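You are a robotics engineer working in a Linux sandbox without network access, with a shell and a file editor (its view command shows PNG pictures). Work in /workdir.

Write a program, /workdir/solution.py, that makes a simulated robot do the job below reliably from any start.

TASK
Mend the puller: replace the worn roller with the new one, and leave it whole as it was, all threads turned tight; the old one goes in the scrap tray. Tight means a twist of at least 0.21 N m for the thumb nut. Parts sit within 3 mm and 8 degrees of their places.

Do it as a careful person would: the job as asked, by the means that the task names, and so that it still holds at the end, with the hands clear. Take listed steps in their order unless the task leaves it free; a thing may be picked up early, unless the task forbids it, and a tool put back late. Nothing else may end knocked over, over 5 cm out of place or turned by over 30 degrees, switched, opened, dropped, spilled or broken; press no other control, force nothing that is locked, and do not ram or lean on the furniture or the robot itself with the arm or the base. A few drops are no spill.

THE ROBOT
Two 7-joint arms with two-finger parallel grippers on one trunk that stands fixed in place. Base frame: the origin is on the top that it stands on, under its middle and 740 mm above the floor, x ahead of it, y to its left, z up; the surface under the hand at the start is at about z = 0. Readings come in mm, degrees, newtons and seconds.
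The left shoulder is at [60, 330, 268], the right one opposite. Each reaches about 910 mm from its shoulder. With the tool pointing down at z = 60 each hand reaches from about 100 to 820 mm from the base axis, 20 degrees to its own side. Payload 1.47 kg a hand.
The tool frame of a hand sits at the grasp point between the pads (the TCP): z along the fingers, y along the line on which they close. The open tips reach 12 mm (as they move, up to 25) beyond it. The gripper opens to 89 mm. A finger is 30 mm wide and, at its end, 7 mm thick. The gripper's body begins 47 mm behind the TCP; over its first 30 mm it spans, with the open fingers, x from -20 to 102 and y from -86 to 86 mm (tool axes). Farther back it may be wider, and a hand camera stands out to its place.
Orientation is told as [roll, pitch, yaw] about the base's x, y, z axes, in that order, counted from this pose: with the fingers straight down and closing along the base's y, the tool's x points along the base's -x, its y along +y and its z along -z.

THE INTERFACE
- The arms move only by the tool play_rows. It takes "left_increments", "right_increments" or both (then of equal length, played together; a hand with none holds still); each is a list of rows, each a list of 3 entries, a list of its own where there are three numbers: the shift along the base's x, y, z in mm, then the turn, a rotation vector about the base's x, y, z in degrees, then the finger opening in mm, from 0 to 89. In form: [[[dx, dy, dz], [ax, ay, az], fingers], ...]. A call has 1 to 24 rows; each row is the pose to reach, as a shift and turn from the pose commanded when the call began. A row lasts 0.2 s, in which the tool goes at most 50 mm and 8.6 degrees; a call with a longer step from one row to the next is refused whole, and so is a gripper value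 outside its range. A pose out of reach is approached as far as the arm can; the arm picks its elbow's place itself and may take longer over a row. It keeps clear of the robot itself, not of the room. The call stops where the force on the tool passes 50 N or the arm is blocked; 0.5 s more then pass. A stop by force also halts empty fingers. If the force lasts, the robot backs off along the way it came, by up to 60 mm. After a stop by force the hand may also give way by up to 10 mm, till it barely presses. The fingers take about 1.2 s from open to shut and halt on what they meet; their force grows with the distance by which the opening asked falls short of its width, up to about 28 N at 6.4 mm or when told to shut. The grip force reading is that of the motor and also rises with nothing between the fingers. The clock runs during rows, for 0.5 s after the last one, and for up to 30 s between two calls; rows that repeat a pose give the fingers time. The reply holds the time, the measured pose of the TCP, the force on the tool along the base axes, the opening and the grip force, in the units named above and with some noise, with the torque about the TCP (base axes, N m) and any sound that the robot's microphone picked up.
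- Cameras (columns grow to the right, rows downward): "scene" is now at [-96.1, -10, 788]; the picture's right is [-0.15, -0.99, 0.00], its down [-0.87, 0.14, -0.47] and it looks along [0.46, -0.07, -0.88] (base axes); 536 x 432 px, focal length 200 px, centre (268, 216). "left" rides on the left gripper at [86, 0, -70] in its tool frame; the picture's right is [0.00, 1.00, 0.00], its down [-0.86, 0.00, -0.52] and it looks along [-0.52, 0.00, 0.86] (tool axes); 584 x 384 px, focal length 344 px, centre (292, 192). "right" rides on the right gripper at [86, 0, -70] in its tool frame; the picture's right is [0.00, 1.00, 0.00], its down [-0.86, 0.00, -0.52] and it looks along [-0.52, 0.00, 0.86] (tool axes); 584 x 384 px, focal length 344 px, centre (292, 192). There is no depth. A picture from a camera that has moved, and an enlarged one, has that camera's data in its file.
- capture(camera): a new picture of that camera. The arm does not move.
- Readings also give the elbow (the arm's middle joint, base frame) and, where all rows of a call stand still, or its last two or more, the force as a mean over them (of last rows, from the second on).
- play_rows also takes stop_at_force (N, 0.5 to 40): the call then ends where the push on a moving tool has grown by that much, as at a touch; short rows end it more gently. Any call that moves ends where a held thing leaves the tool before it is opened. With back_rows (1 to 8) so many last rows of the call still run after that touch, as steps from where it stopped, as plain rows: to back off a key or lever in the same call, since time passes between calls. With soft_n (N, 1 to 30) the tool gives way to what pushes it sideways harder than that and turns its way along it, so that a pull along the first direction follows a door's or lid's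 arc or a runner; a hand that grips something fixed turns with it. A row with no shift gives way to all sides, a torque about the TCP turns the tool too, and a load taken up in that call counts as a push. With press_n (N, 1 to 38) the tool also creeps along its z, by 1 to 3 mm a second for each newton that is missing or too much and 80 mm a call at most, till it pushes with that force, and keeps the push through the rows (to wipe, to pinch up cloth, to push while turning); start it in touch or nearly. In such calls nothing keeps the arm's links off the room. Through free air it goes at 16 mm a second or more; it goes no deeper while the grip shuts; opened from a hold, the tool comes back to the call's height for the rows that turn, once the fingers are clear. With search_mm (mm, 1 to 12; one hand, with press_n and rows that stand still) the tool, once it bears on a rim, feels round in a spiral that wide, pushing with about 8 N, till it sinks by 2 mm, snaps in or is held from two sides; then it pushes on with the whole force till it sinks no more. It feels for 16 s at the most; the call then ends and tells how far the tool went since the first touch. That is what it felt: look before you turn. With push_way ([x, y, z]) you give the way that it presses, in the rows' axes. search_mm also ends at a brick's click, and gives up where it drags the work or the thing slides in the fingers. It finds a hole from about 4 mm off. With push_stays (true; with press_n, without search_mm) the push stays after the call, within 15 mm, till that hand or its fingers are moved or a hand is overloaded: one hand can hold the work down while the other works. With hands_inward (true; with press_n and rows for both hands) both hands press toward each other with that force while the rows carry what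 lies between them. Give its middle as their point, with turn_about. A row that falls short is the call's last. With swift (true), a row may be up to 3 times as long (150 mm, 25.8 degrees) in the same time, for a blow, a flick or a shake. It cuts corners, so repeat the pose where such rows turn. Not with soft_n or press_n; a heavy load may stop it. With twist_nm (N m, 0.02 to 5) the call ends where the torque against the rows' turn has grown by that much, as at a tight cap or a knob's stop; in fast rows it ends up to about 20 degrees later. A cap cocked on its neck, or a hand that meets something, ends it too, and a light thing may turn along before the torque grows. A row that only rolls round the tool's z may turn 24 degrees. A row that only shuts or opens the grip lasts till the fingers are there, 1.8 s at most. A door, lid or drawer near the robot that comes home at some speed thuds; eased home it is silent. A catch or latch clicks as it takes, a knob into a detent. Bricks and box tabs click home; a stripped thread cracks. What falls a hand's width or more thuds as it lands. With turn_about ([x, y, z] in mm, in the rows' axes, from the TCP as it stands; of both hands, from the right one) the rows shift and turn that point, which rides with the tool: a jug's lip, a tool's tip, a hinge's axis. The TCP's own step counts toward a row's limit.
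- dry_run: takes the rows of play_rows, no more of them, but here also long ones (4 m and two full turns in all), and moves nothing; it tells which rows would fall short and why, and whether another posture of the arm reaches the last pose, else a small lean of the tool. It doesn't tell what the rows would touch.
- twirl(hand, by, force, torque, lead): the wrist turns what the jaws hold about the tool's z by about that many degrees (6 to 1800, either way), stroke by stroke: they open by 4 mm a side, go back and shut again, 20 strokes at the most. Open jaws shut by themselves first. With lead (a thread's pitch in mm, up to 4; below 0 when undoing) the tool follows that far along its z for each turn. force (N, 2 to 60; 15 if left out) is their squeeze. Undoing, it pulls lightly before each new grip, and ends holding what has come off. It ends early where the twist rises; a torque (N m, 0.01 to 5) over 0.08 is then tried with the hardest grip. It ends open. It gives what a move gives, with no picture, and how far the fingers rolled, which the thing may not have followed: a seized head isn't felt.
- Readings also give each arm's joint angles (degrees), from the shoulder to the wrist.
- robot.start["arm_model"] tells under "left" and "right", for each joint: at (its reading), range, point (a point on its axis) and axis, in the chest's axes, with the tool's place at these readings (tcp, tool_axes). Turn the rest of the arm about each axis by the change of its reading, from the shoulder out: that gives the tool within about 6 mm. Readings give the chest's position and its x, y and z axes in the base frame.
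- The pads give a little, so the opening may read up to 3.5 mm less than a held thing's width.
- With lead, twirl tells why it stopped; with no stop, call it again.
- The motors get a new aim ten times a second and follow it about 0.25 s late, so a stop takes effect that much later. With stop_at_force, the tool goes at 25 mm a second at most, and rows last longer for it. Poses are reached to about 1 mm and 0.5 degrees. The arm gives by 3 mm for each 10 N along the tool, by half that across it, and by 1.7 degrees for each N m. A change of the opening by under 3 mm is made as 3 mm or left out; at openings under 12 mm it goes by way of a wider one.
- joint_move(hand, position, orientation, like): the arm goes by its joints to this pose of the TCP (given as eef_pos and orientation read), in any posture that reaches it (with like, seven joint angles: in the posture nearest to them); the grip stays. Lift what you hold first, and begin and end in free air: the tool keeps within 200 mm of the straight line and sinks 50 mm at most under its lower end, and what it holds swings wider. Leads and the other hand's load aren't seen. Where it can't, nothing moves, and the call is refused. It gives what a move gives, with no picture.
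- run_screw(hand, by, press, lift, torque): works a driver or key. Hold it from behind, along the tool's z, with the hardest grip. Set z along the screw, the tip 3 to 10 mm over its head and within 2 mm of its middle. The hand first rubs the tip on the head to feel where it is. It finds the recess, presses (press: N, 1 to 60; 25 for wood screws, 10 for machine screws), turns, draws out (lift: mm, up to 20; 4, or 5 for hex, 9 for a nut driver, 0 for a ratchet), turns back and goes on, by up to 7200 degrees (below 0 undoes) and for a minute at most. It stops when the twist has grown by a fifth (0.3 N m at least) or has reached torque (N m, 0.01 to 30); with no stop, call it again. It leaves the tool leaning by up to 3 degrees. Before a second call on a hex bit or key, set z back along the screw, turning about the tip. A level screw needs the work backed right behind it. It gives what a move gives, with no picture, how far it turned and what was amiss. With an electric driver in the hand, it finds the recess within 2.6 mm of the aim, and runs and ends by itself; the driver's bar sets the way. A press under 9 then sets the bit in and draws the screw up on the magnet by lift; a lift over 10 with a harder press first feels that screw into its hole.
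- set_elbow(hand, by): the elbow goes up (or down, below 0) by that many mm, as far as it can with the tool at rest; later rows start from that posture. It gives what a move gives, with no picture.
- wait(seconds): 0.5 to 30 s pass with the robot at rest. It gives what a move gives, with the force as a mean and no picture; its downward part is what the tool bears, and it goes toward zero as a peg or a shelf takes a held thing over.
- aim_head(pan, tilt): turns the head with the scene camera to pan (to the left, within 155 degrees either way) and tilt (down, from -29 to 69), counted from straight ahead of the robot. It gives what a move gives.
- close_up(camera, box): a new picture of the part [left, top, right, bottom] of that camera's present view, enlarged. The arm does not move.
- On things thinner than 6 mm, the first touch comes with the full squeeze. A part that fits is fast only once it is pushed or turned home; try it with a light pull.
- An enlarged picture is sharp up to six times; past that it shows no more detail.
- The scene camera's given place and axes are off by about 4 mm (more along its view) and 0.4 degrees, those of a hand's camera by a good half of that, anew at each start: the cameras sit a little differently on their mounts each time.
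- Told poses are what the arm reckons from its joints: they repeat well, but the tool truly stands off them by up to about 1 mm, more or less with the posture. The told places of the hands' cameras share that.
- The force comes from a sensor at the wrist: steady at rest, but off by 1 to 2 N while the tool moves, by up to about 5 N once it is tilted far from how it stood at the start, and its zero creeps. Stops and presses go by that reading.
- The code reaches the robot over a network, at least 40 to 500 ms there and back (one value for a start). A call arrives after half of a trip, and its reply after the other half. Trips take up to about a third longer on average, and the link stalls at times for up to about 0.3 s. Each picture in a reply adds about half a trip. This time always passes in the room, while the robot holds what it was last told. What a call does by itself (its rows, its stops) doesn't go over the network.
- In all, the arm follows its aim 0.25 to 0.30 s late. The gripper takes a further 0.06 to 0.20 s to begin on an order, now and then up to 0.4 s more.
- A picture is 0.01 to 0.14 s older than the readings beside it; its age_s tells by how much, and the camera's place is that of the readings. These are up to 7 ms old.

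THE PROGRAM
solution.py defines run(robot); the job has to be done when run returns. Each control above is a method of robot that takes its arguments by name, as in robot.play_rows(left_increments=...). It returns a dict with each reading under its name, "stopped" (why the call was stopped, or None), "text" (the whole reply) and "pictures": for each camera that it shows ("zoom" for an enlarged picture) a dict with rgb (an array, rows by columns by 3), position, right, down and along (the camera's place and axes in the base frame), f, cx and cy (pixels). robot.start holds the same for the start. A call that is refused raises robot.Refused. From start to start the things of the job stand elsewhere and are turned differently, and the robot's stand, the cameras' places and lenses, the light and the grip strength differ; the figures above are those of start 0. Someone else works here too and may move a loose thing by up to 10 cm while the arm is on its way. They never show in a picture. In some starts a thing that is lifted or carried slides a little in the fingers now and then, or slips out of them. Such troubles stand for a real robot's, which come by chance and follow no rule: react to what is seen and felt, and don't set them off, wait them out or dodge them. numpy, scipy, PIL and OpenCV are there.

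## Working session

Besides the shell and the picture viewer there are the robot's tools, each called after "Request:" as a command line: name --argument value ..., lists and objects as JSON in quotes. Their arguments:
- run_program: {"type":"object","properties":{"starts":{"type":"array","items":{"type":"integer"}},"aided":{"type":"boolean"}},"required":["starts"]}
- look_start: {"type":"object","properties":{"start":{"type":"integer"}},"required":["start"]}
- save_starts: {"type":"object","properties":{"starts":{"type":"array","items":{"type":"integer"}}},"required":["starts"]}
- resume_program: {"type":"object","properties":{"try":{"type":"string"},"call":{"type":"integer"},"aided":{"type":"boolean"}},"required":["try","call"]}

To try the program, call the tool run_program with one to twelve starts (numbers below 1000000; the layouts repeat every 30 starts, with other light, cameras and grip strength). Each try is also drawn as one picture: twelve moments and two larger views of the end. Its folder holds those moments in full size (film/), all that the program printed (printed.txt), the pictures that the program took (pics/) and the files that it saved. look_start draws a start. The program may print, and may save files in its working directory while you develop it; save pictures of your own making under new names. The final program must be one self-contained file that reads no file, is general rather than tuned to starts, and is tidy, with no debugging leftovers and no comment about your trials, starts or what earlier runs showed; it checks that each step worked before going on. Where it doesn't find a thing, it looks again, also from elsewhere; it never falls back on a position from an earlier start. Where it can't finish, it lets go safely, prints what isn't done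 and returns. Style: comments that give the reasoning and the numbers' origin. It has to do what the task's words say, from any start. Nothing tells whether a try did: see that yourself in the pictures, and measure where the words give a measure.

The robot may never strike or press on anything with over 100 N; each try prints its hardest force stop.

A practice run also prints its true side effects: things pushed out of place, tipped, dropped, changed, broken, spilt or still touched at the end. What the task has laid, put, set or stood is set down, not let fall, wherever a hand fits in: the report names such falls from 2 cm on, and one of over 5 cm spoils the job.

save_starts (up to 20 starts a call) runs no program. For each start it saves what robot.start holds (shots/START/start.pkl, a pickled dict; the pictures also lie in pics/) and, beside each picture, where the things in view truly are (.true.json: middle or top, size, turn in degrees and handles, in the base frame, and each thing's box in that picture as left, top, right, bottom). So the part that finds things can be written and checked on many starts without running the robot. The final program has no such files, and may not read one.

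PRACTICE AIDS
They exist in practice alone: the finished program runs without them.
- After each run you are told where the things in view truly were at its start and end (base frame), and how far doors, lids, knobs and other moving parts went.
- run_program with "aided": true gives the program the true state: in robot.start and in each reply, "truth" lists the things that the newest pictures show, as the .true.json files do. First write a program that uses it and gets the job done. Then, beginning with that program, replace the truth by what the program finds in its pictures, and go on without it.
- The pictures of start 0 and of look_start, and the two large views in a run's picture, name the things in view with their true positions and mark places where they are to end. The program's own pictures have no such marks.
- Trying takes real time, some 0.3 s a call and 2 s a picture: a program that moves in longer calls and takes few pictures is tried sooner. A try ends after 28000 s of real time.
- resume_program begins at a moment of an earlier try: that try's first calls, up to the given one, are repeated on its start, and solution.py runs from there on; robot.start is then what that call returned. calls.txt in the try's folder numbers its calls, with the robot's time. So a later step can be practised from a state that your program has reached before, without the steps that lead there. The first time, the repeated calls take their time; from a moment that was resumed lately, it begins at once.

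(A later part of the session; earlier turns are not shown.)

```bash
cd /workdir; ls; cat lib0.py; cat e10.py; ls runs; ls runs/013_start1 runs/013_start1/pics
```

```text
e1.py
e10.py
e2.py
e3.py
e4.py
e5.py
e6.py
e7.py
e8.py
e9.py
lib0.py
mk.sh
mont.py
pics
pp.sh
runs
shots
solution.py
start0
tools_list.py
view
import numpy as np
from scipy.spatial.transform import Rotation as Rot
class A:
    def __init__(s,robot):
        s.robot=robot; s.r=robot.start; s.w={'left':s.r['left_grip_width'],'right':s.r['right_grip_width']}
        for h in s.w: 
            if s.w[h]>88: s.w[h]=89
    def show(s,h,tag=''):
        r=s.r
        extra=[l for l in r['text'].split('\n') if not l.startswith(('t:','left_','right_','chest','head pan'))]
        print(tag,'t',r['t'],h,r[h+'_eef_pos'],r[h+'_orientation'],'F',r[h+'_contact_force'],'M',r[h+'_moment'],'w',r[h+'_grip_width'],r[h+'_gripper_force'],'j7',r[h+'_joint angles'][6],r['stopped'],extra,flush=True)
    def pos(s,h): return np.array(s.r[h+'_eef_pos'])
    def ori(s,h): return Rot.from_euler('xyz',s.r[h+'_orientation'],degrees=True)
    def rows(s,h,rows,tag='',**k):
        rows=[[[float(x) for x in a],[float(x) for x in b],float(c)] for a,b,c in rows]
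        s.r=s.robot.play_rows(**{h+'_increments':rows},**k); s.w[h]=rows[-1][2]; s.show(h,tag); return s.r
    def rel(s,h,d,rv=(0,0,0),w=None,step=35,tag='rel',**k):
        d=np.array(d,float); rv=np.array(rv,float)
        n=min(24,int(max(np.linalg.norm(d)/step,np.linalg.norm(rv)/8))+1)
        w=s.w[h] if w is None else w
        return s.rows(h,[[d*(i+1)/n,rv*(i+1)/n,w] for i in range(n)],tag,**k)
    def go(s,h,p,rpy=(0,0,0),w=None,fine=0,**k):
        for _ in range(1+fine):
            d=np.array(p)-s.pos(h)
            rv=(Rot.from_euler('xyz',rpy,degrees=True)*s.ori(h).inv()).as_rotvec(degrees=True)
            s.rel(h,d,rv,w,tag='go',**k)
    def grip(s,h,w): return s.rows(h,[[(0,0,0),(0,0,0),w]]*3,'grip')
    def call(s,name,h,**k):
        s.r=getattr(s.robot,name)(**k); s.show(h,name); return s.r
    def truth(s,cam='scene',names=('thumb','bearing','worn','new')):
        c=s.robot.capture(camera=cam)
        for t in c.get('truth',[]):
            if t['name'].startswith(names): print('   ',t['name'],t['centre'],t['yaw'],t['tilt'])
import math
SH={'left':np.array([60,330.]),'right':np.array([60,-330.])}
def bearing(h,p): return math.degrees(math.atan2(p[1]-SH[h][1],p[0]-SH[h][0]))
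def mv(a,h,p,yaw,w=None):
    p0=a.pos(h); y0=a.r[h+'_orientation'][2]; j7=a.r[h+'_joint angles'][6]
    est=180+(j7 if h=='left' else -j7); b0=bearing(h,p0)
    rel0=y0-b0; rel0+=360*round((est-rel0)/360)
    b1=bearing(h,p); rel1=(yaw-b1)%360
    dy=rel1+b1-rel0-b0
    d=np.array(p)-p0
    n=int(max(np.linalg.norm(d)/35,abs(dy)/8))+1
    k=(n+23)//24
    for i in range(k): a.rel(h,d/k,(0,0,dy/k),w,tag='mv')
def run(robot):
    a=A(robot)
    T={t['name']:t for t in a.r['truth'] if 'centre' in t}
    for h in SH: a.rel(h,(0,0,max(0,330-a.pos(h)[2])))
    mv(a,'left',[260,520,330],120); mv(a,'right',[260,-520,330],-120)
    for h in SH: print(a.r[h+'_joint angles'],a.r[h+'_elbow'])
    robot.aim_head(pan=0,tilt=62)
    c=robot.capture(camera='scene')
    for t in c['truth']:
        if 'centre' in t: T[t['name']]=t
    p=c['pictures']['scene']
    def pr(P):
        d=np.array(P)-p['position']; return np.array([d@p['right'],d@p['down']])/(d@p['along'])*p['f']+[p['cx'],p['cy']]
    def box(x0,x1,y0,y1):
        uv=np.array([pr([x,y,z]) for x in (x0,x1) for y in (y0,y1) for z in (0,100)])
        return [int(v) for v in (*uv.min(0),*uv.max(0))]
    robot.close_up(camera='scene',box=box(30,650,-450,450))
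    b=T['bearing bridge']['centre']; n=T['new roller']['centre']; tr=T['scrap tray']['centre']
    robot.close_up(camera='scene',box=box(b[0]-120,b[0]+120,b[1]-150,b[1]+150))
    h='left'
    mv(a,h,[b[0]-30,b[1],300],90,w=60)
    for yaw,z in ((90,190),(180,170),(270,190)):
        mv(a,h,[b[0],b[1],z],yaw); robot.capture(camera=h)
    mv(a,h,[n[0],n[1],190],120); robot.capture(camera=h)
    for yaw in (30,90,150,210,270,330):
        print(yaw,robot.dry_run(left_increments=[[[0,0,0],[0,0,yaw-120],60],[[0,0,-137],[0,0,yaw-120],60]])['text'])
    mv(a,h,[n[0],n[1],140],120); robot.capture(camera=h)
    a.rel(h,(0,0,100))
    mv(a,'left',[260,520,330],120)
    h='right'
    mv(a,h,[b[0]-30,b[1],300],270,w=60)
    for yaw,z in ((270,190),(180,170),(90,190)):
        mv(a,h,[b[0],b[1],z],yaw); robot.capture(camera=h)
    mv(a,h,[tr[0],tr[1],190],90); robot.capture(camera=h)
003_start0
004_start0
005_start0
006_start0
007_start0
008_start0
009_start0
010_start0
011_start0
012_start0
013_start1
013_start10
013_start12
013_start16
013_start2
013_start21
013_start22
013_start25
013_start27
013_start29
013_start3
013_start7
runs/013_start1:
calls.txt
film
film.png
pics
printed.txt
solution.py

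runs/013_start1/pics:
000_left.json
000_left.png
000_right.json
000_right.png
000_scene.json
000_scene.png
007_scene.json
007_scene.png
008_zoom.json
008_zoom.png
009_zoom.json
009_zoom.png
013_left.json
013_left.png
015_left.json
015_left.png
018_left.json
018_left.png
020_left.json
020_left.png
029_left.json
029_left.png
035_right.json
035_right.png
037_right.json
037_right.png
040_right.json
040_right.png
042_right.json
042_right.png
```

```bash
cd /workdir; cat mont.py; cat mk.sh pp.sh; cat tools_list.py; python tools_list.py
```

```text
import sys,cv2,numpy as np
def mont(files,cols,out,scale=1.0):
    ims=[cv2.imread(f) for f in files]
    h=max(i.shape[0] for i in ims); w=max(i.shape[1] for i in ims)
    rows=(len(ims)+cols-1)//cols
    M=np.zeros((rows*h,cols*w,3),np.uint8)
    for k,i in enumerate(ims):
        M[(k//cols)*h:(k//cols)*h+i.shape[0],(k%cols)*w:(k%cols)*w+i.shape[1]]=i
    if scale!=1: M=cv2.resize(M,None,fx=scale,fy=scale,interpolation=cv2.INTER_AREA if scale<1 else cv2.INTER_CUBIC)
    cv2.imwrite(out,M)
if __name__=='__main__':
    mont(sys.argv[4:],int(sys.argv[1]),sys.argv[3],float(sys.argv[2]))
#!/bin/bash
cat lib0.py $1 > solution.py
#!/bin/bash
sed -e 's/"\(left\|right\) joints allow[^]]*\]"//' -e 's/the force on the tool changed.*got/TOUCH/' $1/printed.txt | cut -c1-${2:-260}
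import json,pickle
for i in range(30):
    s=pickle.load(open(f'shots/{i}/start.pkl','rb'))
    th={}
    for c in ('scene','left','right'):
        for t in json.load(open(f'shots/{i}/pics/000_{c}.true.json'))['things']:
            if 'centre' in t: th[(t['name'],tuple(t['centre']))]=t
    print(i,s['left_eef_pos'],s['right_eef_pos'],s['head pan, tilt'],s['chest position'], s['pictures']['scene']['position'],s['pictures']['scene']['f'],s['pictures']['left']['f'],s['pictures']['right']['f'])
    for k,t in sorted(th.items()): print('    ',t['name'],t['centre'],t['size'],t['yaw'],t['tilt'])
0 [382.1, 86.2, 336.9] [357.0, -161.0, 376.3] [-8.9, 62.1] [-0.2, -0.0, 268.2] [-96.1 -10.  788. ] 199.7 343.7 343.7
     bearing bridge [330.0, 10.0, 89.0] [172.0, 30.0, 10.0] -90.0 0
     film puller leaflet [624.0, 37.0, 133.0] [420.0, 193.0, 265.0] -96.0 0
     knurled roller [330.0, -13.0, 52.0] [44.0, 43.0, 60.0] -90.0 0
     new roller [221.0, -89.0, 30.0] [44.0, 43.0, 60.0] -5.0 0
     scrap tray [360.0, -260.0, 20.0] [150.0, 120.0, 40.0] -94.0 0
     thumb nut [330.0, -62.0, 102.0] [30.0, 30.0, 16.0] -90.0 0
     thumb nut [330.0, 82.0, 102.0] [30.0, 30.0, 16.0] -90.0 0
     worn roller [330.0, 33.0, 52.0] [44.0, 43.0, 60.0] -90.0 0
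1 [414.9, 204.4, 296.0] [367.3, -134.9, 354.0] [-2.2, 59.2] [-0.1, -0.1, 268.0] [-91.8  -2.6 791.5] 247.2 343.7 343.7
     bearing bridge [330.0, 10.0, 89.0] [172.0, 30.0, 10.0] -90.0 0
     film puller leaflet [617.0, -67.0, 133.0] [420.0, 193.0, 265.0] -99.0 0
     knurled roller [330.0, -13.0, 52.0] [44.0, 43.0, 60.0] -90.0 0
     new roller [417.0, 193.0, 30.0] [44.0, 43.0, 60.0] -138.0 0
     scrap tray [360.0, -260.0, 20.0] [150.0, 120.0, 40.0] -94.0 0
     thumb nut [330.0, -62.0, 102.0] [30.0, 30.0, 16.0] -90.0 0
     thumb nut [330.0, 82.0, 102.0] [30.0, 30.0, 16.0] -90.0 0
     worn roller [330.0, 33.0, 52.0] [44.0, 43.0, 60.0] -90.0 0
2 [334.5, 320.8, 378.3] [317.4, -42.7, 392.8] [-3.7, 66.2] [0.1, -0.0, 268.0] [-100.4   -3.8  783.7] 272.2 343.7 343.7
     bearing bridge [330.0, 110.0, 89.0] [172.0, 30.0, 10.0] -90.0 0
     film puller leaflet [574.0, -11.0, 133.0] [420.0, 193.0, 265.0] -87.0 0
     knurled roller [330.0, 87.0, 52.0] [44.0, 43.0, 60.0] -90.0 0
     new roller [129.0, 198.0, 30.0] [44.0, 43.0, 60.0] 114.0 0
     scrap tray [360.0, -160.0, 20.0] [150.0, 120.0, 40.0] -94.0 0
     thumb nut [330.0, 38.0, 102.0] [30.0, 30.0, 16.0] -90.0 0
     thumb nut [330.0, 182.0, 102.0] [30.0, 30.0, 16.0] -90.0 0
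     worn roller [330.0, 133.0, 52.0] [44.0, 43.0, 60.0] -90.0 0
3 [365.4, 383.5, 356.0] [319.3, 30.6, 381.3] [-7.4, 67.4] [0.0, -0.1, 267.9] [-102.    -7.5  781.7] 237.9 343.7 343.7
     bearing bridge [180.0, 110.0, 89.0] [172.0, 30.0, 10.0] -90.0 0
     film puller leaflet [482.0, -9.0, 133.0] [420.0, 193.0, 265.0] -84.0 0
     knurled roller [180.0, 87.0, 52.0] [44.0, 43.0, 60.0] -90.0 0
     new roller [75.0, 83.0, 30.0] [44.0, 43.0, 60.0] -113.0 0
     scrap tray [210.0, -160.0, 20.0] [150.0, 120.0, 40.0] -94.0 0
     thumb nut [180.0, 38.0, 102.0] [30.0, 30.0, 16.0] -90.0 0
     thumb nut [180.0, 182.0, 102.0] [30.0, 30.0, 16.0] -90.0 0
     worn roller [180.0, 133.0, 52.0] [44.0, 43.0, 60.0] -90.0 0
4 [367.7, 349.1, 307.2] [390.7, 29.7, 365.2] [4.0, 65.5] [0.0, -0.1, 267.9] [-99.5   4.3 784.4] 216.5 343.7 343.7
     bearing bridge [230.0, 110.0, 89.0] [172.0, 30.0, 10.0] -90.0 0
     film puller leaflet [546.0, 137.0, 133.0] [420.0, 193.0, 265.0] -86.0 0
     knurled roller [230.0, 87.0, 52.0] [44.0, 43.0, 60.0] -90.0 0
     new roller [238.0, 278.0, 30.0] [44.0, 43.0, 60.0] 167.0 0
     scrap tray [260.0, -160.0, 20.0] [150.0, 120.0, 40.0] -94.0 0
     thumb nut [230.0, 38.0, 102.0] [30.0, 30.0, 16.0] -90.0 0
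     thumb nut [230.0, 182.0, 102.0] [30.0, 30.0, 16.0] -90.0 0
     worn roller [230.0, 133.0, 52.0] [44.0, 43.0, 60.0] -90.0 0
5 [376.7, 106.9, 384.7] [406.7, -221.0, 331.1] [-9.8, 66.1] [0.0, 0.0, 268.0] [-101.1  -10.2  783.7] 234.7 343.7 343.7
     bearing bridge [280.0, 10.0, 89.0] [172.0, 30.0, 10.0] -90.0 0
     film puller leaflet [523.0, 17.0, 133.0] [420.0, 193.0, 265.0] -81.0 0
     knurled roller [280.0, -13.0, 52.0] [44.0, 43.0, 60.0] -90.0 0
     new roller [147.0, -3.0, 30.0] [44.0, 43.0, 60.0] -35.0 0
     scrap tray [310.0, -260.0, 20.0] [150.0, 120.0, 40.0] -94.0 0
     thumb nut [280.0, -62.0, 102.0] [30.0, 30.0, 16.0] -90.0 0
     thumb nut [280.0, 82.0, 102.0] [30.0, 30.0, 16.0] -90.0 0
     worn roller [280.0, 33.0, 52.0] [44.0, 43.0, 60.0] -90.0 0
6 [377.3, 105.1, 320.6] [360.4, -153.3, 341.1] [-9.5, 63.2] [-0.0, 0.0, 268.0] [-97.4 -10.5 786.8] 273.3 343.7 343.7
     bearing bridge [230.0, 10.0, 89.0] [172.0, 30.0, 10.0] -90.0 0
     film puller leaflet [555.0, -30.0, 133.0] [420.0, 193.0, 265.0] -90.0 0
     knurled roller [230.0, -13.0, 52.0] [44.0, 43.0, 60.0] -90.0 0
     new roller [346.0, 89.0, 30.0] [44.0, 43.0, 60.0] -91.0 0
     scrap tray [260.0, -260.0, 20.0] [150.0, 120.0, 40.0] -94.0 0
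     thumb nut [230.0, -62.0, 102.0] [30.0, 30.0, 16.0] -90.0 0
     thumb nut [230.0, 82.0, 102.0] [30.0, 30.0, 16.0] -90.0 0
     worn roller [230.0, 33.0, 52.0] [44.0, 43.0, 60.0] -90.0 0
7 [414.2, 207.8, 294.2] [382.2, -86.2, 293.8] [-10.3, 66.7] [0.1, 0.0, 268.2] [-102.   -10.6  783.1] 263.6 343.7 343.7
     bearing bridge [230.0, 60.0, 89.0] [172.0, 30.0, 10.0] -90.0 0
     film puller leaflet [497.0, -73.0, 133.0] [420.0, 193.0, 265.0] -80.0 0
     knurled roller [230.0, 37.0, 52.0] [44.0, 43.0, 60.0] -90.0 0
     new roller [119.0, 133.0, 30.0] [44.0, 43.0, 60.0] -68.0 0
     scrap tray [260.0, -210.0, 20.0] [150.0, 120.0, 40.0] -94.0 0
     thumb nut [230.0, -12.0, 102.0] [30.0, 30.0, 16.0] -90.0 0
     thumb nut [230.0, 132.0, 102.0] [30.0, 30.0, 16.0] -90.0 0
     worn roller [230.0, 83.0, 52.0] [44.0, 43.0, 60.0] -90.0 0
8 [403.3, 227.7, 328.7] [383.4, -80.8, 389.4] [-0.6, 63.6] [-0.0, 0.2, 268.0] [-9.700e+01 -6.000e-01  7.864e+02] 261.1 343.7 343.7
     bearing bridge [280.0, 60.0, 89.0] [172.0, 30.0, 10.0] -90.0 0
     film puller leaflet [579.0, -42.0, 133.0] [420.0, 193.0, 265.0] -91.0 0
     knurled roller [280.0, 37.0, 52.0] [44.0, 43.0, 60.0] -90.0 0
     new roller [233.0, 251.0, 30.0] [44.0, 43.0, 60.0] 120.0 0
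     scrap tray [310.0, -210.0, 20.0] [150.0, 120.0, 40.0] -94.0 0
     thumb nut [280.0, -12.0, 102.0] [30.0, 30.0, 16.0] -90.0 0
     thumb nut [280.0, 132.0, 102.0] [30.0, 30.0, 16.0] -90.0 0
     worn roller [280.0, 83.0, 52.0] [44.0, 43.0, 60.0] -90.0 0
9 [417.0, 200.0, 289.7] [424.8, -184.0, 289.8] [3.5, 63.4] [0.0, 0.1, 267.9] [-96.9   3.9 786.6] 214.7 343.7 343.7
     bearing bridge [280.0, 10.0, 89.0] [172.0, 30.0, 10.0] -90.0 0
     film puller leaflet [507.0, 53.0, 133.0] [420.0, 193.0, 265.0] -95.0 0
     knurled roller [280.0, -13.0, 52.0] [44.0, 43.0, 60.0] -90.0 0
     new roller [222.0, 196.0, 30.0] [44.0, 43.0, 60.0] 32.0 0
     scrap tray [310.0, -260.0, 20.0] [150.0, 120.0, 40.0] -94.0 0
     thumb nut [280.0, -62.0, 102.0] [30.0, 30.0, 16.0] -90.0 0
     thumb nut [280.0, 82.0, 102.0] [30.0, 30.0, 16.0] -90.0 0
     worn roller [280.0, 33.0, 52.0] [44.0, 43.0, 60.0] -90.0 0
10 [319.1, 28.1, 380.8] [347.5, -404.0, 371.5] [-17.5, 65.5] [-0.1, -0.0, 267.9] [-102.2  -18.2  784.3] 262.3 343.7 343.7
     bearing bridge [280.0, -90.0, 89.0] [172.0, 30.0, 10.0] -90.0 0
     film puller leaflet [545.0, -56.0, 133.0] [420.0, 193.0, 265.0] -74.0 0
     knurled roller [280.0, -113.0, 52.0] [44.0, 43.0, 60.0] -90.0 0
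     new roller [138.0, 65.0, 30.0] [44.0, 43.0, 60.0] 122.0 0
     scrap tray [310.0, -360.0, 20.0] [150.0, 120.0, 40.0] -94.0 0
     thumb nut [280.0, -162.0, 102.0] [30.0, 30.0, 16.0] -90.0 0
     thumb nut [280.0, -18.0, 102.0] [30.0, 30.0, 16.0] -90.0 0
     worn roller [280.0, -67.0, 52.0] [44.0, 43.0, 60.0] -90.0 0
11 [393.7, 243.2, 320.3] [317.0, -48.9, 368.5] [8.5, 64.5] [-0.1, -0.0, 268.1] [-98.8   9.1 785.4] 246.5 343.7 343.7
     bearing bridge [230.0, 60.0, 89.0] [172.0, 30.0, 10.0] -90.0 0
     film puller leaflet [524.0, 141.0, 133.0] [420.0, 193.0, 265.0] -80.0 0
     knurled roller [230.0, 37.0, 52.0] [44.0, 43.0, 60.0] -90.0 0
     new roller [276.0, 317.0, 30.0] [44.0, 43.0, 60.0] -110.0 0
     scrap tray [260.0, -210.0, 20.0] [150.0, 120.0, 40.0] -94.0 0
     thumb nut [230.0, -12.0, 102.0] [30.0, 30.0, 16.0] -90.0 0
     thumb nut [230.0, 132.0, 102.0] [30.0, 30.0, 16.0] -90.0 0
     worn roller [230.0, 83.0, 52.0] [44.0, 43.0, 60.0] -90.0 0
12 [386.0, 65.3, 314.9] [364.2, -285.7, 344.1] [-23.8, 46.0] [-0.1, 0.0, 268.1] [-85.5 -32.7 808.6] 215.2 343.7 343.7
     bearing bridge [330.0, -40.0, 89.0] [172.0, 30.0, 10.0] -90.0 0
     film puller leaflet [650.0, 32.0, 133.0] [420.0, 193.0, 265.0] -90.0 0
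     knurled roller [330.0, -63.0, 52.0] [44.0, 43.0, 60.0] -90.0 0
     new roller [435.0, -41.0, 30.0] [44.0, 43.0, 60.0] -122.0 0
     scrap tray [360.0, -310.0, 20.0] [150.0, 120.0, 40.0] -94.0 0
     thumb nut [330.0, -112.0, 102.0] [30.0, 30.0, 16.0] -90.0 0
     thumb nut [330.0, 32.0, 102.0] [30.0, 30.0, 16.0] -90.0 0
     worn roller [330.0, -17.0, 52.0] [44.0, 43.0, 60.0] -90.0 0
13 [386.6, 61.0, 322.1] [388.6, -251.2, 330.9] [-17.4, 59.5] [0.0, -0.0, 268.0] [-95.2 -20.2 791.1] 237.9 343.7 343.7
     bearing bridge [330.0, -40.0, 89.0] [172.0, 30.0, 10.0] -90.0 0
     film puller leaflet [620.0, -5.0, 133.0] [420.0, 193.0, 265.0] -81.0 0
     knurled roller [330.0, -63.0, 52.0] [44.0, 43.0, 60.0] -90.0 0
     new roller [380.0, 119.0, 30.0] [44.0, 43.0, 60.0] 108.0 0
     scrap tray [360.0, -310.0, 20.0] [150.0, 120.0, 40.0] -94.0 0
     thumb nut [330.0, -112.0, 102.0] [30.0, 30.0, 16.0] -90.0 0
     thumb nut [330.0, 32.0, 102.0] [30.0, 30.0, 16.0] -90.0 0
     worn roller [330.0, -17.0, 52.0] [44.0, 43.0, 60.0] -90.0 0
14 [372.3, 121.9, 330.9] [420.9, -193.0, 302.1] [-13.1, 66.5] [0.0, 0.0, 268.1] [-102.2  -13.4  783.3] 237.7 343.7 343.7
     bearing bridge [280.0, 10.0, 89.0] [172.0, 30.0, 10.0] -90.0 0
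     film puller leaflet [598.0, -72.0, 133.0] [420.0, 193.0, 265.0] -91.0 0
     knurled roller [280.0, -13.0, 52.0] [44.0, 43.0, 60.0] -90.0 0
     new roller [142.0, 114.0, 30.0] [44.0, 43.0, 60.0] -132.0 0
     scrap tray [310.0, -260.0, 20.0] [150.0, 120.0, 40.0] -94.0 0
     thumb nut [280.0, -62.0, 102.0] [30.0, 30.0, 16.0] -90.0 0
     thumb nut [280.0, 82.0, 102.0] [30.0, 30.0, 16.0] -90.0 0
     worn roller [280.0, 33.0, 52.0] [44.0, 43.0, 60.0] -90.0 0
15 [355.5, 164.0, 372.4] [371.5, -123.5, 378.4] [1.1, 68.2] [0.1, -0.1, 268.0] [-102.9    1.1  781.6] 203.8 343.7 343.7
     bearing bridge [230.0, 60.0, 89.0] [172.0, 30.0, 10.0] -90.0 0
     film puller leaflet [513.0, 18.0, 133.0] [420.0, 193.0, 265.0] -99.0 0
     knurled roller [230.0, 37.0, 52.0] [44.0, 43.0, 60.0] -90.0 0
     new roller [119.0, 32.0, 30.0] [44.0, 43.0, 60.0] 168.0 0
     scrap tray [260.0, -210.0, 20.0] [150.0, 120.0, 40.0] -94.0 0
     thumb nut [230.0, -12.0, 102.0] [30.0, 30.0, 16.0] -90.0 0
     thumb nut [230.0, 132.0, 102.0] [30.0, 30.0, 16.0] -90.0 0
     worn roller [230.0, 83.0, 52.0] [44.0, 43.0, 60.0] -90.0 0
16 [362.0, 287.4, 319.7] [462.7, -25.9, 314.5] [-4.3, 66.7] [0.1, -0.0, 268.1] [-101.1   -4.5  783.1] 203.3 343.7 343.7
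     bearing bridge [280.0, 110.0, 89.0] [172.0, 30.0, 10.0] -90.0 0
     film puller leaflet [533.0, 168.0, 133.0] [420.0, 193.0, 265.0] -109.0 0
     knurled roller [280.0, 87.0, 52.0] [44.0, 43.0, 60.0] -90.0 0
     new roller [154.0, 236.0, 30.0] [44.0, 43.0, 60.0] -115.0 0
     scrap tray [310.0, -160.0, 20.0] [150.0, 120.0, 40.0] -94.0 0
     thumb nut [280.0, 38.0, 102.0] [30.0, 30.0, 16.0] -90.0 0
     thumb nut [280.0, 182.0, 102.0] [30.0, 30.0, 16.0] -90.0 0
     worn roller [280.0, 133.0, 52.0] [44.0, 43.0, 60.0] -90.0 0
17 [337.0, 199.5, 354.2] [383.3, -79.5, 390.0] [7.9, 63.7] [-0.0, 0.0, 268.0] [-97.7   8.7 786.4] 248.6 343.7 343.7
     bearing bridge [280.0, 60.0, 89.0] [172.0, 30.0, 10.0] -90.0 0
     film puller leaflet [593.0, 32.0, 133.0] [420.0, 193.0, 265.0] -92.0 0
     knurled roller [280.0, 37.0, 52.0] [44.0, 43.0, 60.0] -90.0 0
     new roller [178.0, 235.0, 30.0] [44.0, 43.0, 60.0] -61.0 0
     scrap tray [310.0, -210.0, 20.0] [150.0, 120.0, 40.0] -94.0 0
     thumb nut [280.0, -12.0, 102.0] [30.0, 30.0, 16.0] -90.0 0
     thumb nut [280.0, 132.0, 102.0] [30.0, 30.0, 16.0] -90.0 0
     worn roller [280.0, 83.0, 52.0] [44.0, 43.0, 60.0] -90.0 0
18 [368.2, 132.4, 386.0] [417.8, -198.2, 306.9] [-4.0, 64.5] [-0.1, -0.1, 268.1] [-98.3  -4.3 785.4] 265.3 343.7 343.7
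     bearing bridge [230.0, 10.0, 89.0] [172.0, 30.0, 10.0] -90.0 0
     film puller leaflet [503.0, 117.0, 133.0] [420.0, 193.0, 265.0] -104.0 0
     knurled roller [230.0, -13.0, 52.0] [44.0, 43.0, 60.0] -90.0 0
     new roller [237.0, 185.0, 30.0] [44.0, 43.0, 60.0] 34.0 0
     scrap tray [260.0, -260.0, 20.0] [150.0, 120.0, 40.0] -94.0 0
     thumb nut [230.0, -62.0, 102.0] [30.0, 30.0, 16.0] -90.0 0
     thumb nut [230.0, 82.0, 102.0] [30.0, 30.0, 16.0] -90.0 0
     worn roller [230.0, 33.0, 52.0] [44.0, 43.0, 60.0] -90.0 0
19 [336.1, 201.3, 381.3] [381.6, -88.4, 343.1] [-6.9, 65.8] [0.1, 0.0, 268.1] [-100.2   -7.2  784. ] 261.1 343.7 343.7
     bearing bridge [280.0, 60.0, 89.0] [172.0, 30.0, 10.0] -90.0 0
     film puller leaflet [548.0, 19.0, 133.0] [420.0, 193.0, 265.0] -73.0 0
     knurled roller [280.0, 37.0, 52.0] [44.0, 43.0, 60.0] -90.0 0
     new roller [160.0, 118.0, 30.0] [44.0, 43.0, 60.0] 18.0 0
     scrap tray [310.0, -210.0, 20.0] [150.0, 120.0, 40.0] -94.0 0
     thumb nut [280.0, -12.0, 102.0] [30.0, 30.0, 16.0] -90.0 0
     thumb nut [280.0, 132.0, 102.0] [30.0, 30.0, 16.0] -90.0 0
     worn roller [280.0, 83.0, 52.0] [44.0, 43.0, 60.0] -90.0 0
20 [378.7, 265.7, 312.6] [434.5, -160.0, 295.3] [-10.5, 64.0] [0.0, -0.1, 268.1] [-98.6 -11.3 785.9] 216.4 343.7 343.7
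     bearing bridge [330.0, 60.0, 89.0] [172.0, 30.0, 10.0] -90.0 0
     film puller leaflet [627.0, 38.0, 133.0] [420.0, 193.0, 265.0] -83.0 0
     knurled roller [330.0, 37.0, 52.0] [44.0, 43.0, 60.0] -90.0 0
     new roller [180.0, 148.0, 30.0] [44.0, 43.0, 60.0] 28.0 0
     scrap tray [360.0, -210.0, 20.0] [150.0, 120.0, 40.0] -94.0 0
     thumb nut [330.0, -12.0, 102.0] [30.0, 30.0, 16.0] -90.0 0
     thumb nut [330.0, 132.0, 102.0] [30.0, 30.0, 16.0] -90.0 0
     worn roller [330.0, 83.0, 52.0] [44.0, 43.0, 60.0] -90.0 0
21 [322.1, 223.0, 383.1] [502.8, -47.3, 338.8] [-5.0, 62.8] [-0.0, -0.1, 267.9] [-96.2  -5.6 787.3] 206.5 343.7 343.7
     bearing bridge [330.0, 110.0, 89.0] [172.0, 30.0, 10.0] -90.0 0
     film puller leaflet [604.0, 50.0, 133.0] [420.0, 193.0, 265.0] -73.0 0
     knurled roller [330.0, 87.0, 52.0] [44.0, 43.0, 60.0] -90.0 0
     new roller [255.0, 229.0, 30.0] [44.0, 43.0, 60.0] -33.0 0
     scrap tray [360.0, -160.0, 20.0] [150.0, 120.0, 40.0] -94.0 0
     thumb nut [330.0, 38.0, 102.0] [30.0, 30.0, 16.0] -90.0 0
     thumb nut [330.0, 182.0, 102.0] [30.0, 30.0, 16.0] -90.0 0
     worn roller [330.0, 133.0, 52.0] [44.0, 43.0, 60.0] -90.0 0
22 [420.8, 193.1, 314.3] [366.8, -137.2, 306.4] [-6.6, 62.9] [-0.2, -0.2, 268.0] [-96.1  -7.4 786.1] 249.4 343.7 343.7
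     bearing bridge [280.0, 10.0, 89.0] [172.0, 30.0, 10.0] -90.0 0
     film puller leaflet [483.0, 62.0, 133.0] [420.0, 193.0, 265.0] -96.0 0
     knurled roller [280.0, -13.0, 52.0] [44.0, 43.0, 60.0] -90.0 0
     new roller [276.0, 210.0, 30.0] [44.0, 43.0, 60.0] -101.0 0
     scrap tray [310.0, -260.0, 20.0] [150.0, 120.0, 40.0] -94.0 0
     thumb nut [280.0, -62.0, 102.0] [30.0, 30.0, 16.0] -90.0 0
     thumb nut [280.0, 82.0, 102.0] [30.0, 30.0, 16.0] -90.0 0
     worn roller [280.0, 33.0, 52.0] [44.0, 43.0, 60.0] -90.0 0
23 [339.6, 195.3, 368.3] [377.4, -104.1, 327.8] [-2.0, 60.8] [0.1, 0.1, 267.9] [-93.7  -2.2 789.5] 209.2 343.7 343.7
     bearing bridge [330.0, 60.0, 89.0] [172.0, 30.0, 10.0] -90.0 0
     film puller leaflet [633.0, -10.0, 133.0] [420.0, 193.0, 265.0] -93.0 0
     knurled roller [330.0, 37.0, 52.0] [44.0, 43.0, 60.0] -90.0 0
     new roller [325.0, 265.0, 30.0] [44.0, 43.0, 60.0] -120.0 0
     scrap tray [360.0, -210.0, 20.0] [150.0, 120.0, 40.0] -94.0 0
     thumb nut [330.0, -12.0, 102.0] [30.0, 30.0, 16.0] -90.0 0
     thumb nut [330.0, 132.0, 102.0] [30.0, 30.0, 16.0] -90.0 0
     worn roller [330.0, 83.0, 52.0] [44.0, 43.0, 60.0] -90.0 0
24 [386.1, 66.5, 352.8] [328.6, -214.1, 356.2] [-8.1, 60.5] [-0.0, 0.1, 268.1] [-94.   -9.5 789.9] 253.9 343.7 343.7
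     bearing bridge [280.0, -40.0, 89.0] [172.0, 30.0, 10.0] -90.0 0
     film puller leaflet [541.0, 11.0, 133.0] [420.0, 193.0, 265.0] -86.0 0
     knurled roller [280.0, -63.0, 52.0] [44.0, 43.0, 60.0] -90.0 0
     new roller [234.0, 140.0, 30.0] [44.0, 43.0, 60.0] 26.0 0
     scrap tray [310.0, -310.0, 20.0] [150.0, 120.0, 40.0] -94.0 0
     thumb nut [280.0, -112.0, 102.0] [30.0, 30.0, 16.0] -90.0 0
     thumb nut [280.0, 32.0, 102.0] [30.0, 30.0, 16.0] -90.0 0
     worn roller [280.0, -17.0, 52.0] [44.0, 43.0, 60.0] -90.0 0
25 [359.7, 154.9, 330.5] [373.1, -121.4, 314.2] [-6.7, 63.1] [0.1, 0.2, 268.2] [-96.9  -7.4 786.9] 277.6 343.7 343.7
     bearing bridge [330.0, 10.0, 89.0] [172.0, 30.0, 10.0] -90.0 0
     film puller leaflet [493.0, 113.0, 133.0] [420.0, 193.0, 265.0] -85.0 0
     knurled roller [330.0, -13.0, 52.0] [44.0, 43.0, 60.0] -90.0 0
     new roller [213.0, 221.0, 30.0] [44.0, 43.0, 60.0] 155.0 0
     scrap tray [360.0, -260.0, 20.0] [150.0, 120.0, 40.0] -94.0 0
     thumb nut [330.0, -62.0, 102.0] [30.0, 30.0, 16.0] -90.0 0
     thumb nut [330.0, 82.0, 102.0] [30.0, 30.0, 16.0] -90.0 0
     worn roller [330.0, 33.0, 52.0] [44.0, 43.0, 60.0] -90.0 0
26 [336.8, 200.0, 359.9] [371.6, -122.9, 319.3] [-5.2, 60.8] [-0.0, -0.1, 267.9] [-94.   -6.  789.5] 278.3 343.7 343.7
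     bearing bridge [330.0, 60.0, 89.0] [172.0, 30.0, 10.0] -90.0 0
     film puller leaflet [629.0, -65.0, 133.0] [420.0, 193.0, 265.0] -88.0 0
     knurled roller [330.0, 37.0, 52.0] [44.0, 43.0, 60.0] -90.0 0
     new roller [237.0, 207.0, 30.0] [44.0, 43.0, 60.0] -43.0 0
     scrap tray [360.0, -210.0, 20.0] [150.0, 120.0, 40.0] -94.0 0
     thumb nut [330.0, -12.0, 102.0] [30.0, 30.0, 16.0] -90.0 0
     thumb nut [330.0, 132.0, 102.0] [30.0, 30.0, 16.0] -90.0 0
     worn roller [330.0, 83.0, 52.0] [44.0, 43.0, 60.0] -90.0 0
27 [444.7, 128.3, 292.3] [359.9, -153.1, 387.5] [-5.4, 62.3] [0.0, 0.1, 267.7] [-95.8  -6.1 787.8] 200.8 343.7 343.7
     bearing bridge [330.0, 10.0, 89.0] [172.0, 30.0, 10.0] -90.0 0
     film puller leaflet [539.0, 77.0, 133.0] [420.0, 193.0, 265.0] -74.0 0
     knurled roller [330.0, -13.0, 52.0] [44.0, 43.0, 60.0] -90.0 0
     new roller [230.0, 68.0, 30.0] [44.0, 43.0, 60.0] -116.0 0
     scrap tray [360.0, -260.0, 20.0] [150.0, 120.0, 40.0] -94.0 0
     thumb nut [330.0, -62.0, 102.0] [30.0, 30.0, 16.0] -90.0 0
     thumb nut [330.0, 82.0, 102.0] [30.0, 30.0, 16.0] -90.0 0
     worn roller [330.0, 33.0, 52.0] [44.0, 43.0, 60.0] -90.0 0
28 [365.8, 138.3, 386.7] [359.5, -156.8, 316.6] [-2.3, 61.4] [0.2, -0.1, 267.9] [-94.4  -2.6 788.9] 250.0 343.7 343.7
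     bearing bridge [280.0, 10.0, 89.0] [172.0, 30.0, 10.0] -90.0 0
     film puller leaflet [551.0, -45.0, 133.0] [420.0, 193.0, 265.0] -73.0 0
     knurled roller [280.0, -13.0, 52.0] [44.0, 43.0, 60.0] -90.0 0
     new roller [345.0, 281.0, 30.0] [44.0, 43.0, 60.0] -57.0 0
     scrap tray [310.0, -260.0, 20.0] [150.0, 120.0, 40.0] -94.0 0
     thumb nut [280.0, -62.0, 102.0] [30.0, 30.0, 16.0] -90.0 0
     thumb nut [280.0, 82.0, 102.0] [30.0, 30.0, 16.0] -90.0 0
     worn roller [280.0, 33.0, 52.0] [44.0, 43.0, 60.0] -90.0 0
29 [367.6, 132.8, 375.6] [411.1, -212.8, 322.4] [-9.1, 67.9] [-0.0, 0.1, 268.1] [-103.2   -9.2  781.9] 246.5 343.7 343.7
     bearing bridge [230.0, 10.0, 89.0] [172.0, 30.0, 10.0] -90.0 0
     film puller leaflet [509.0, 6.0, 133.0] [420.0, 193.0, 265.0] -105.0 0
     knurled roller [230.0, -13.0, 52.0] [44.0, 43.0, 60.0] -90.0 0
     new roller [122.0, 80.0, 30.0] [44.0, 43.0, 60.0] 156.0 0
     scrap tray [260.0, -260.0, 20.0] [150.0, 120.0, 40.0] -94.0 0
     thumb nut [230.0, -62.0, 102.0] [30.0, 30.0, 16.0] -90.0 0
     thumb nut [230.0, 82.0, 102.0] [30.0, 30.0, 16.0] -90.0 0
     worn roller [230.0, 33.0, 52.0] [44.0, 43.0, 60.0] -90.0 0
```

```bash
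cd /workdir; python mont.py 3 0.9 view/a.png runs/013_start1/pics/{007_scene,008_zoom,009_zoom,013_left,015_left,018_left,020_left,029_left,035_right,037_right,040_right,042_right}.png; cat runs/013_start1/pics/008_zoom.json
```

```text
{"position": [-95.1, -0.0, 788.2], "right": [-0.0009, -1.0, 0.0], "down": [-0.8826, 0.0008, -0.4701], "along": [0.4701, -0.0004, -0.8826], "f": 396.7, "cx": 269.6, "cy": 217.6, "age_s": 0.019}
```

View /workdir/view/a.png

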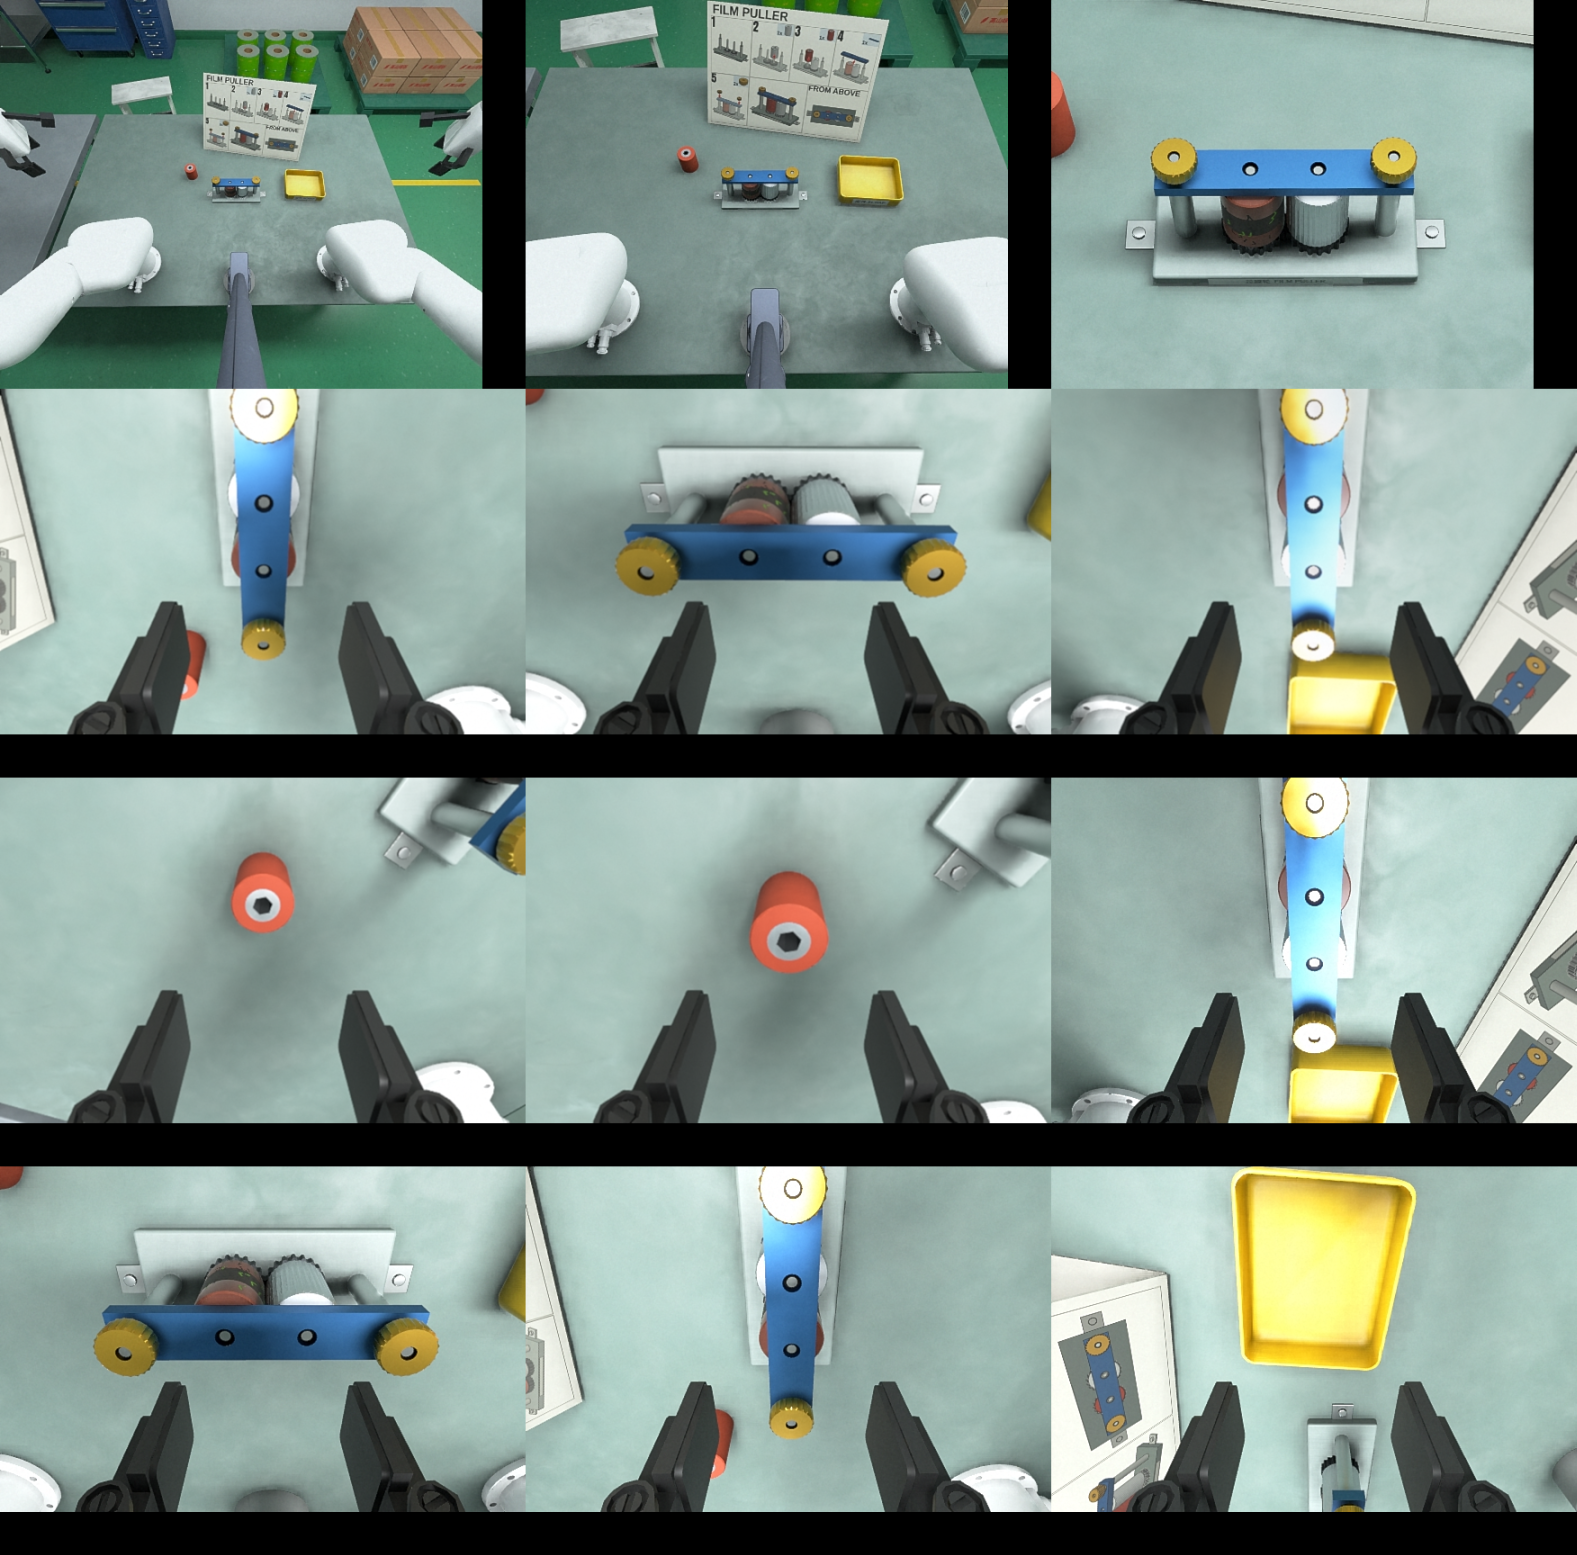

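```bash
cd /workdir; python mont.py 4 0.75 view/a.png $(for s in 2 3 7 10 12 16 21 22 25 27 29 1; do ls runs/013_start$s/pics/*zoom.png | head -1; done); python mont.py 4 0.7 view/b.png $(for s in 2 3 7 10 12 16 21 22 25 27 29 1; do ls runs/013_start$s/pics/*left.png | sed -n 2,3p; done)
```

```text
(no output)
```

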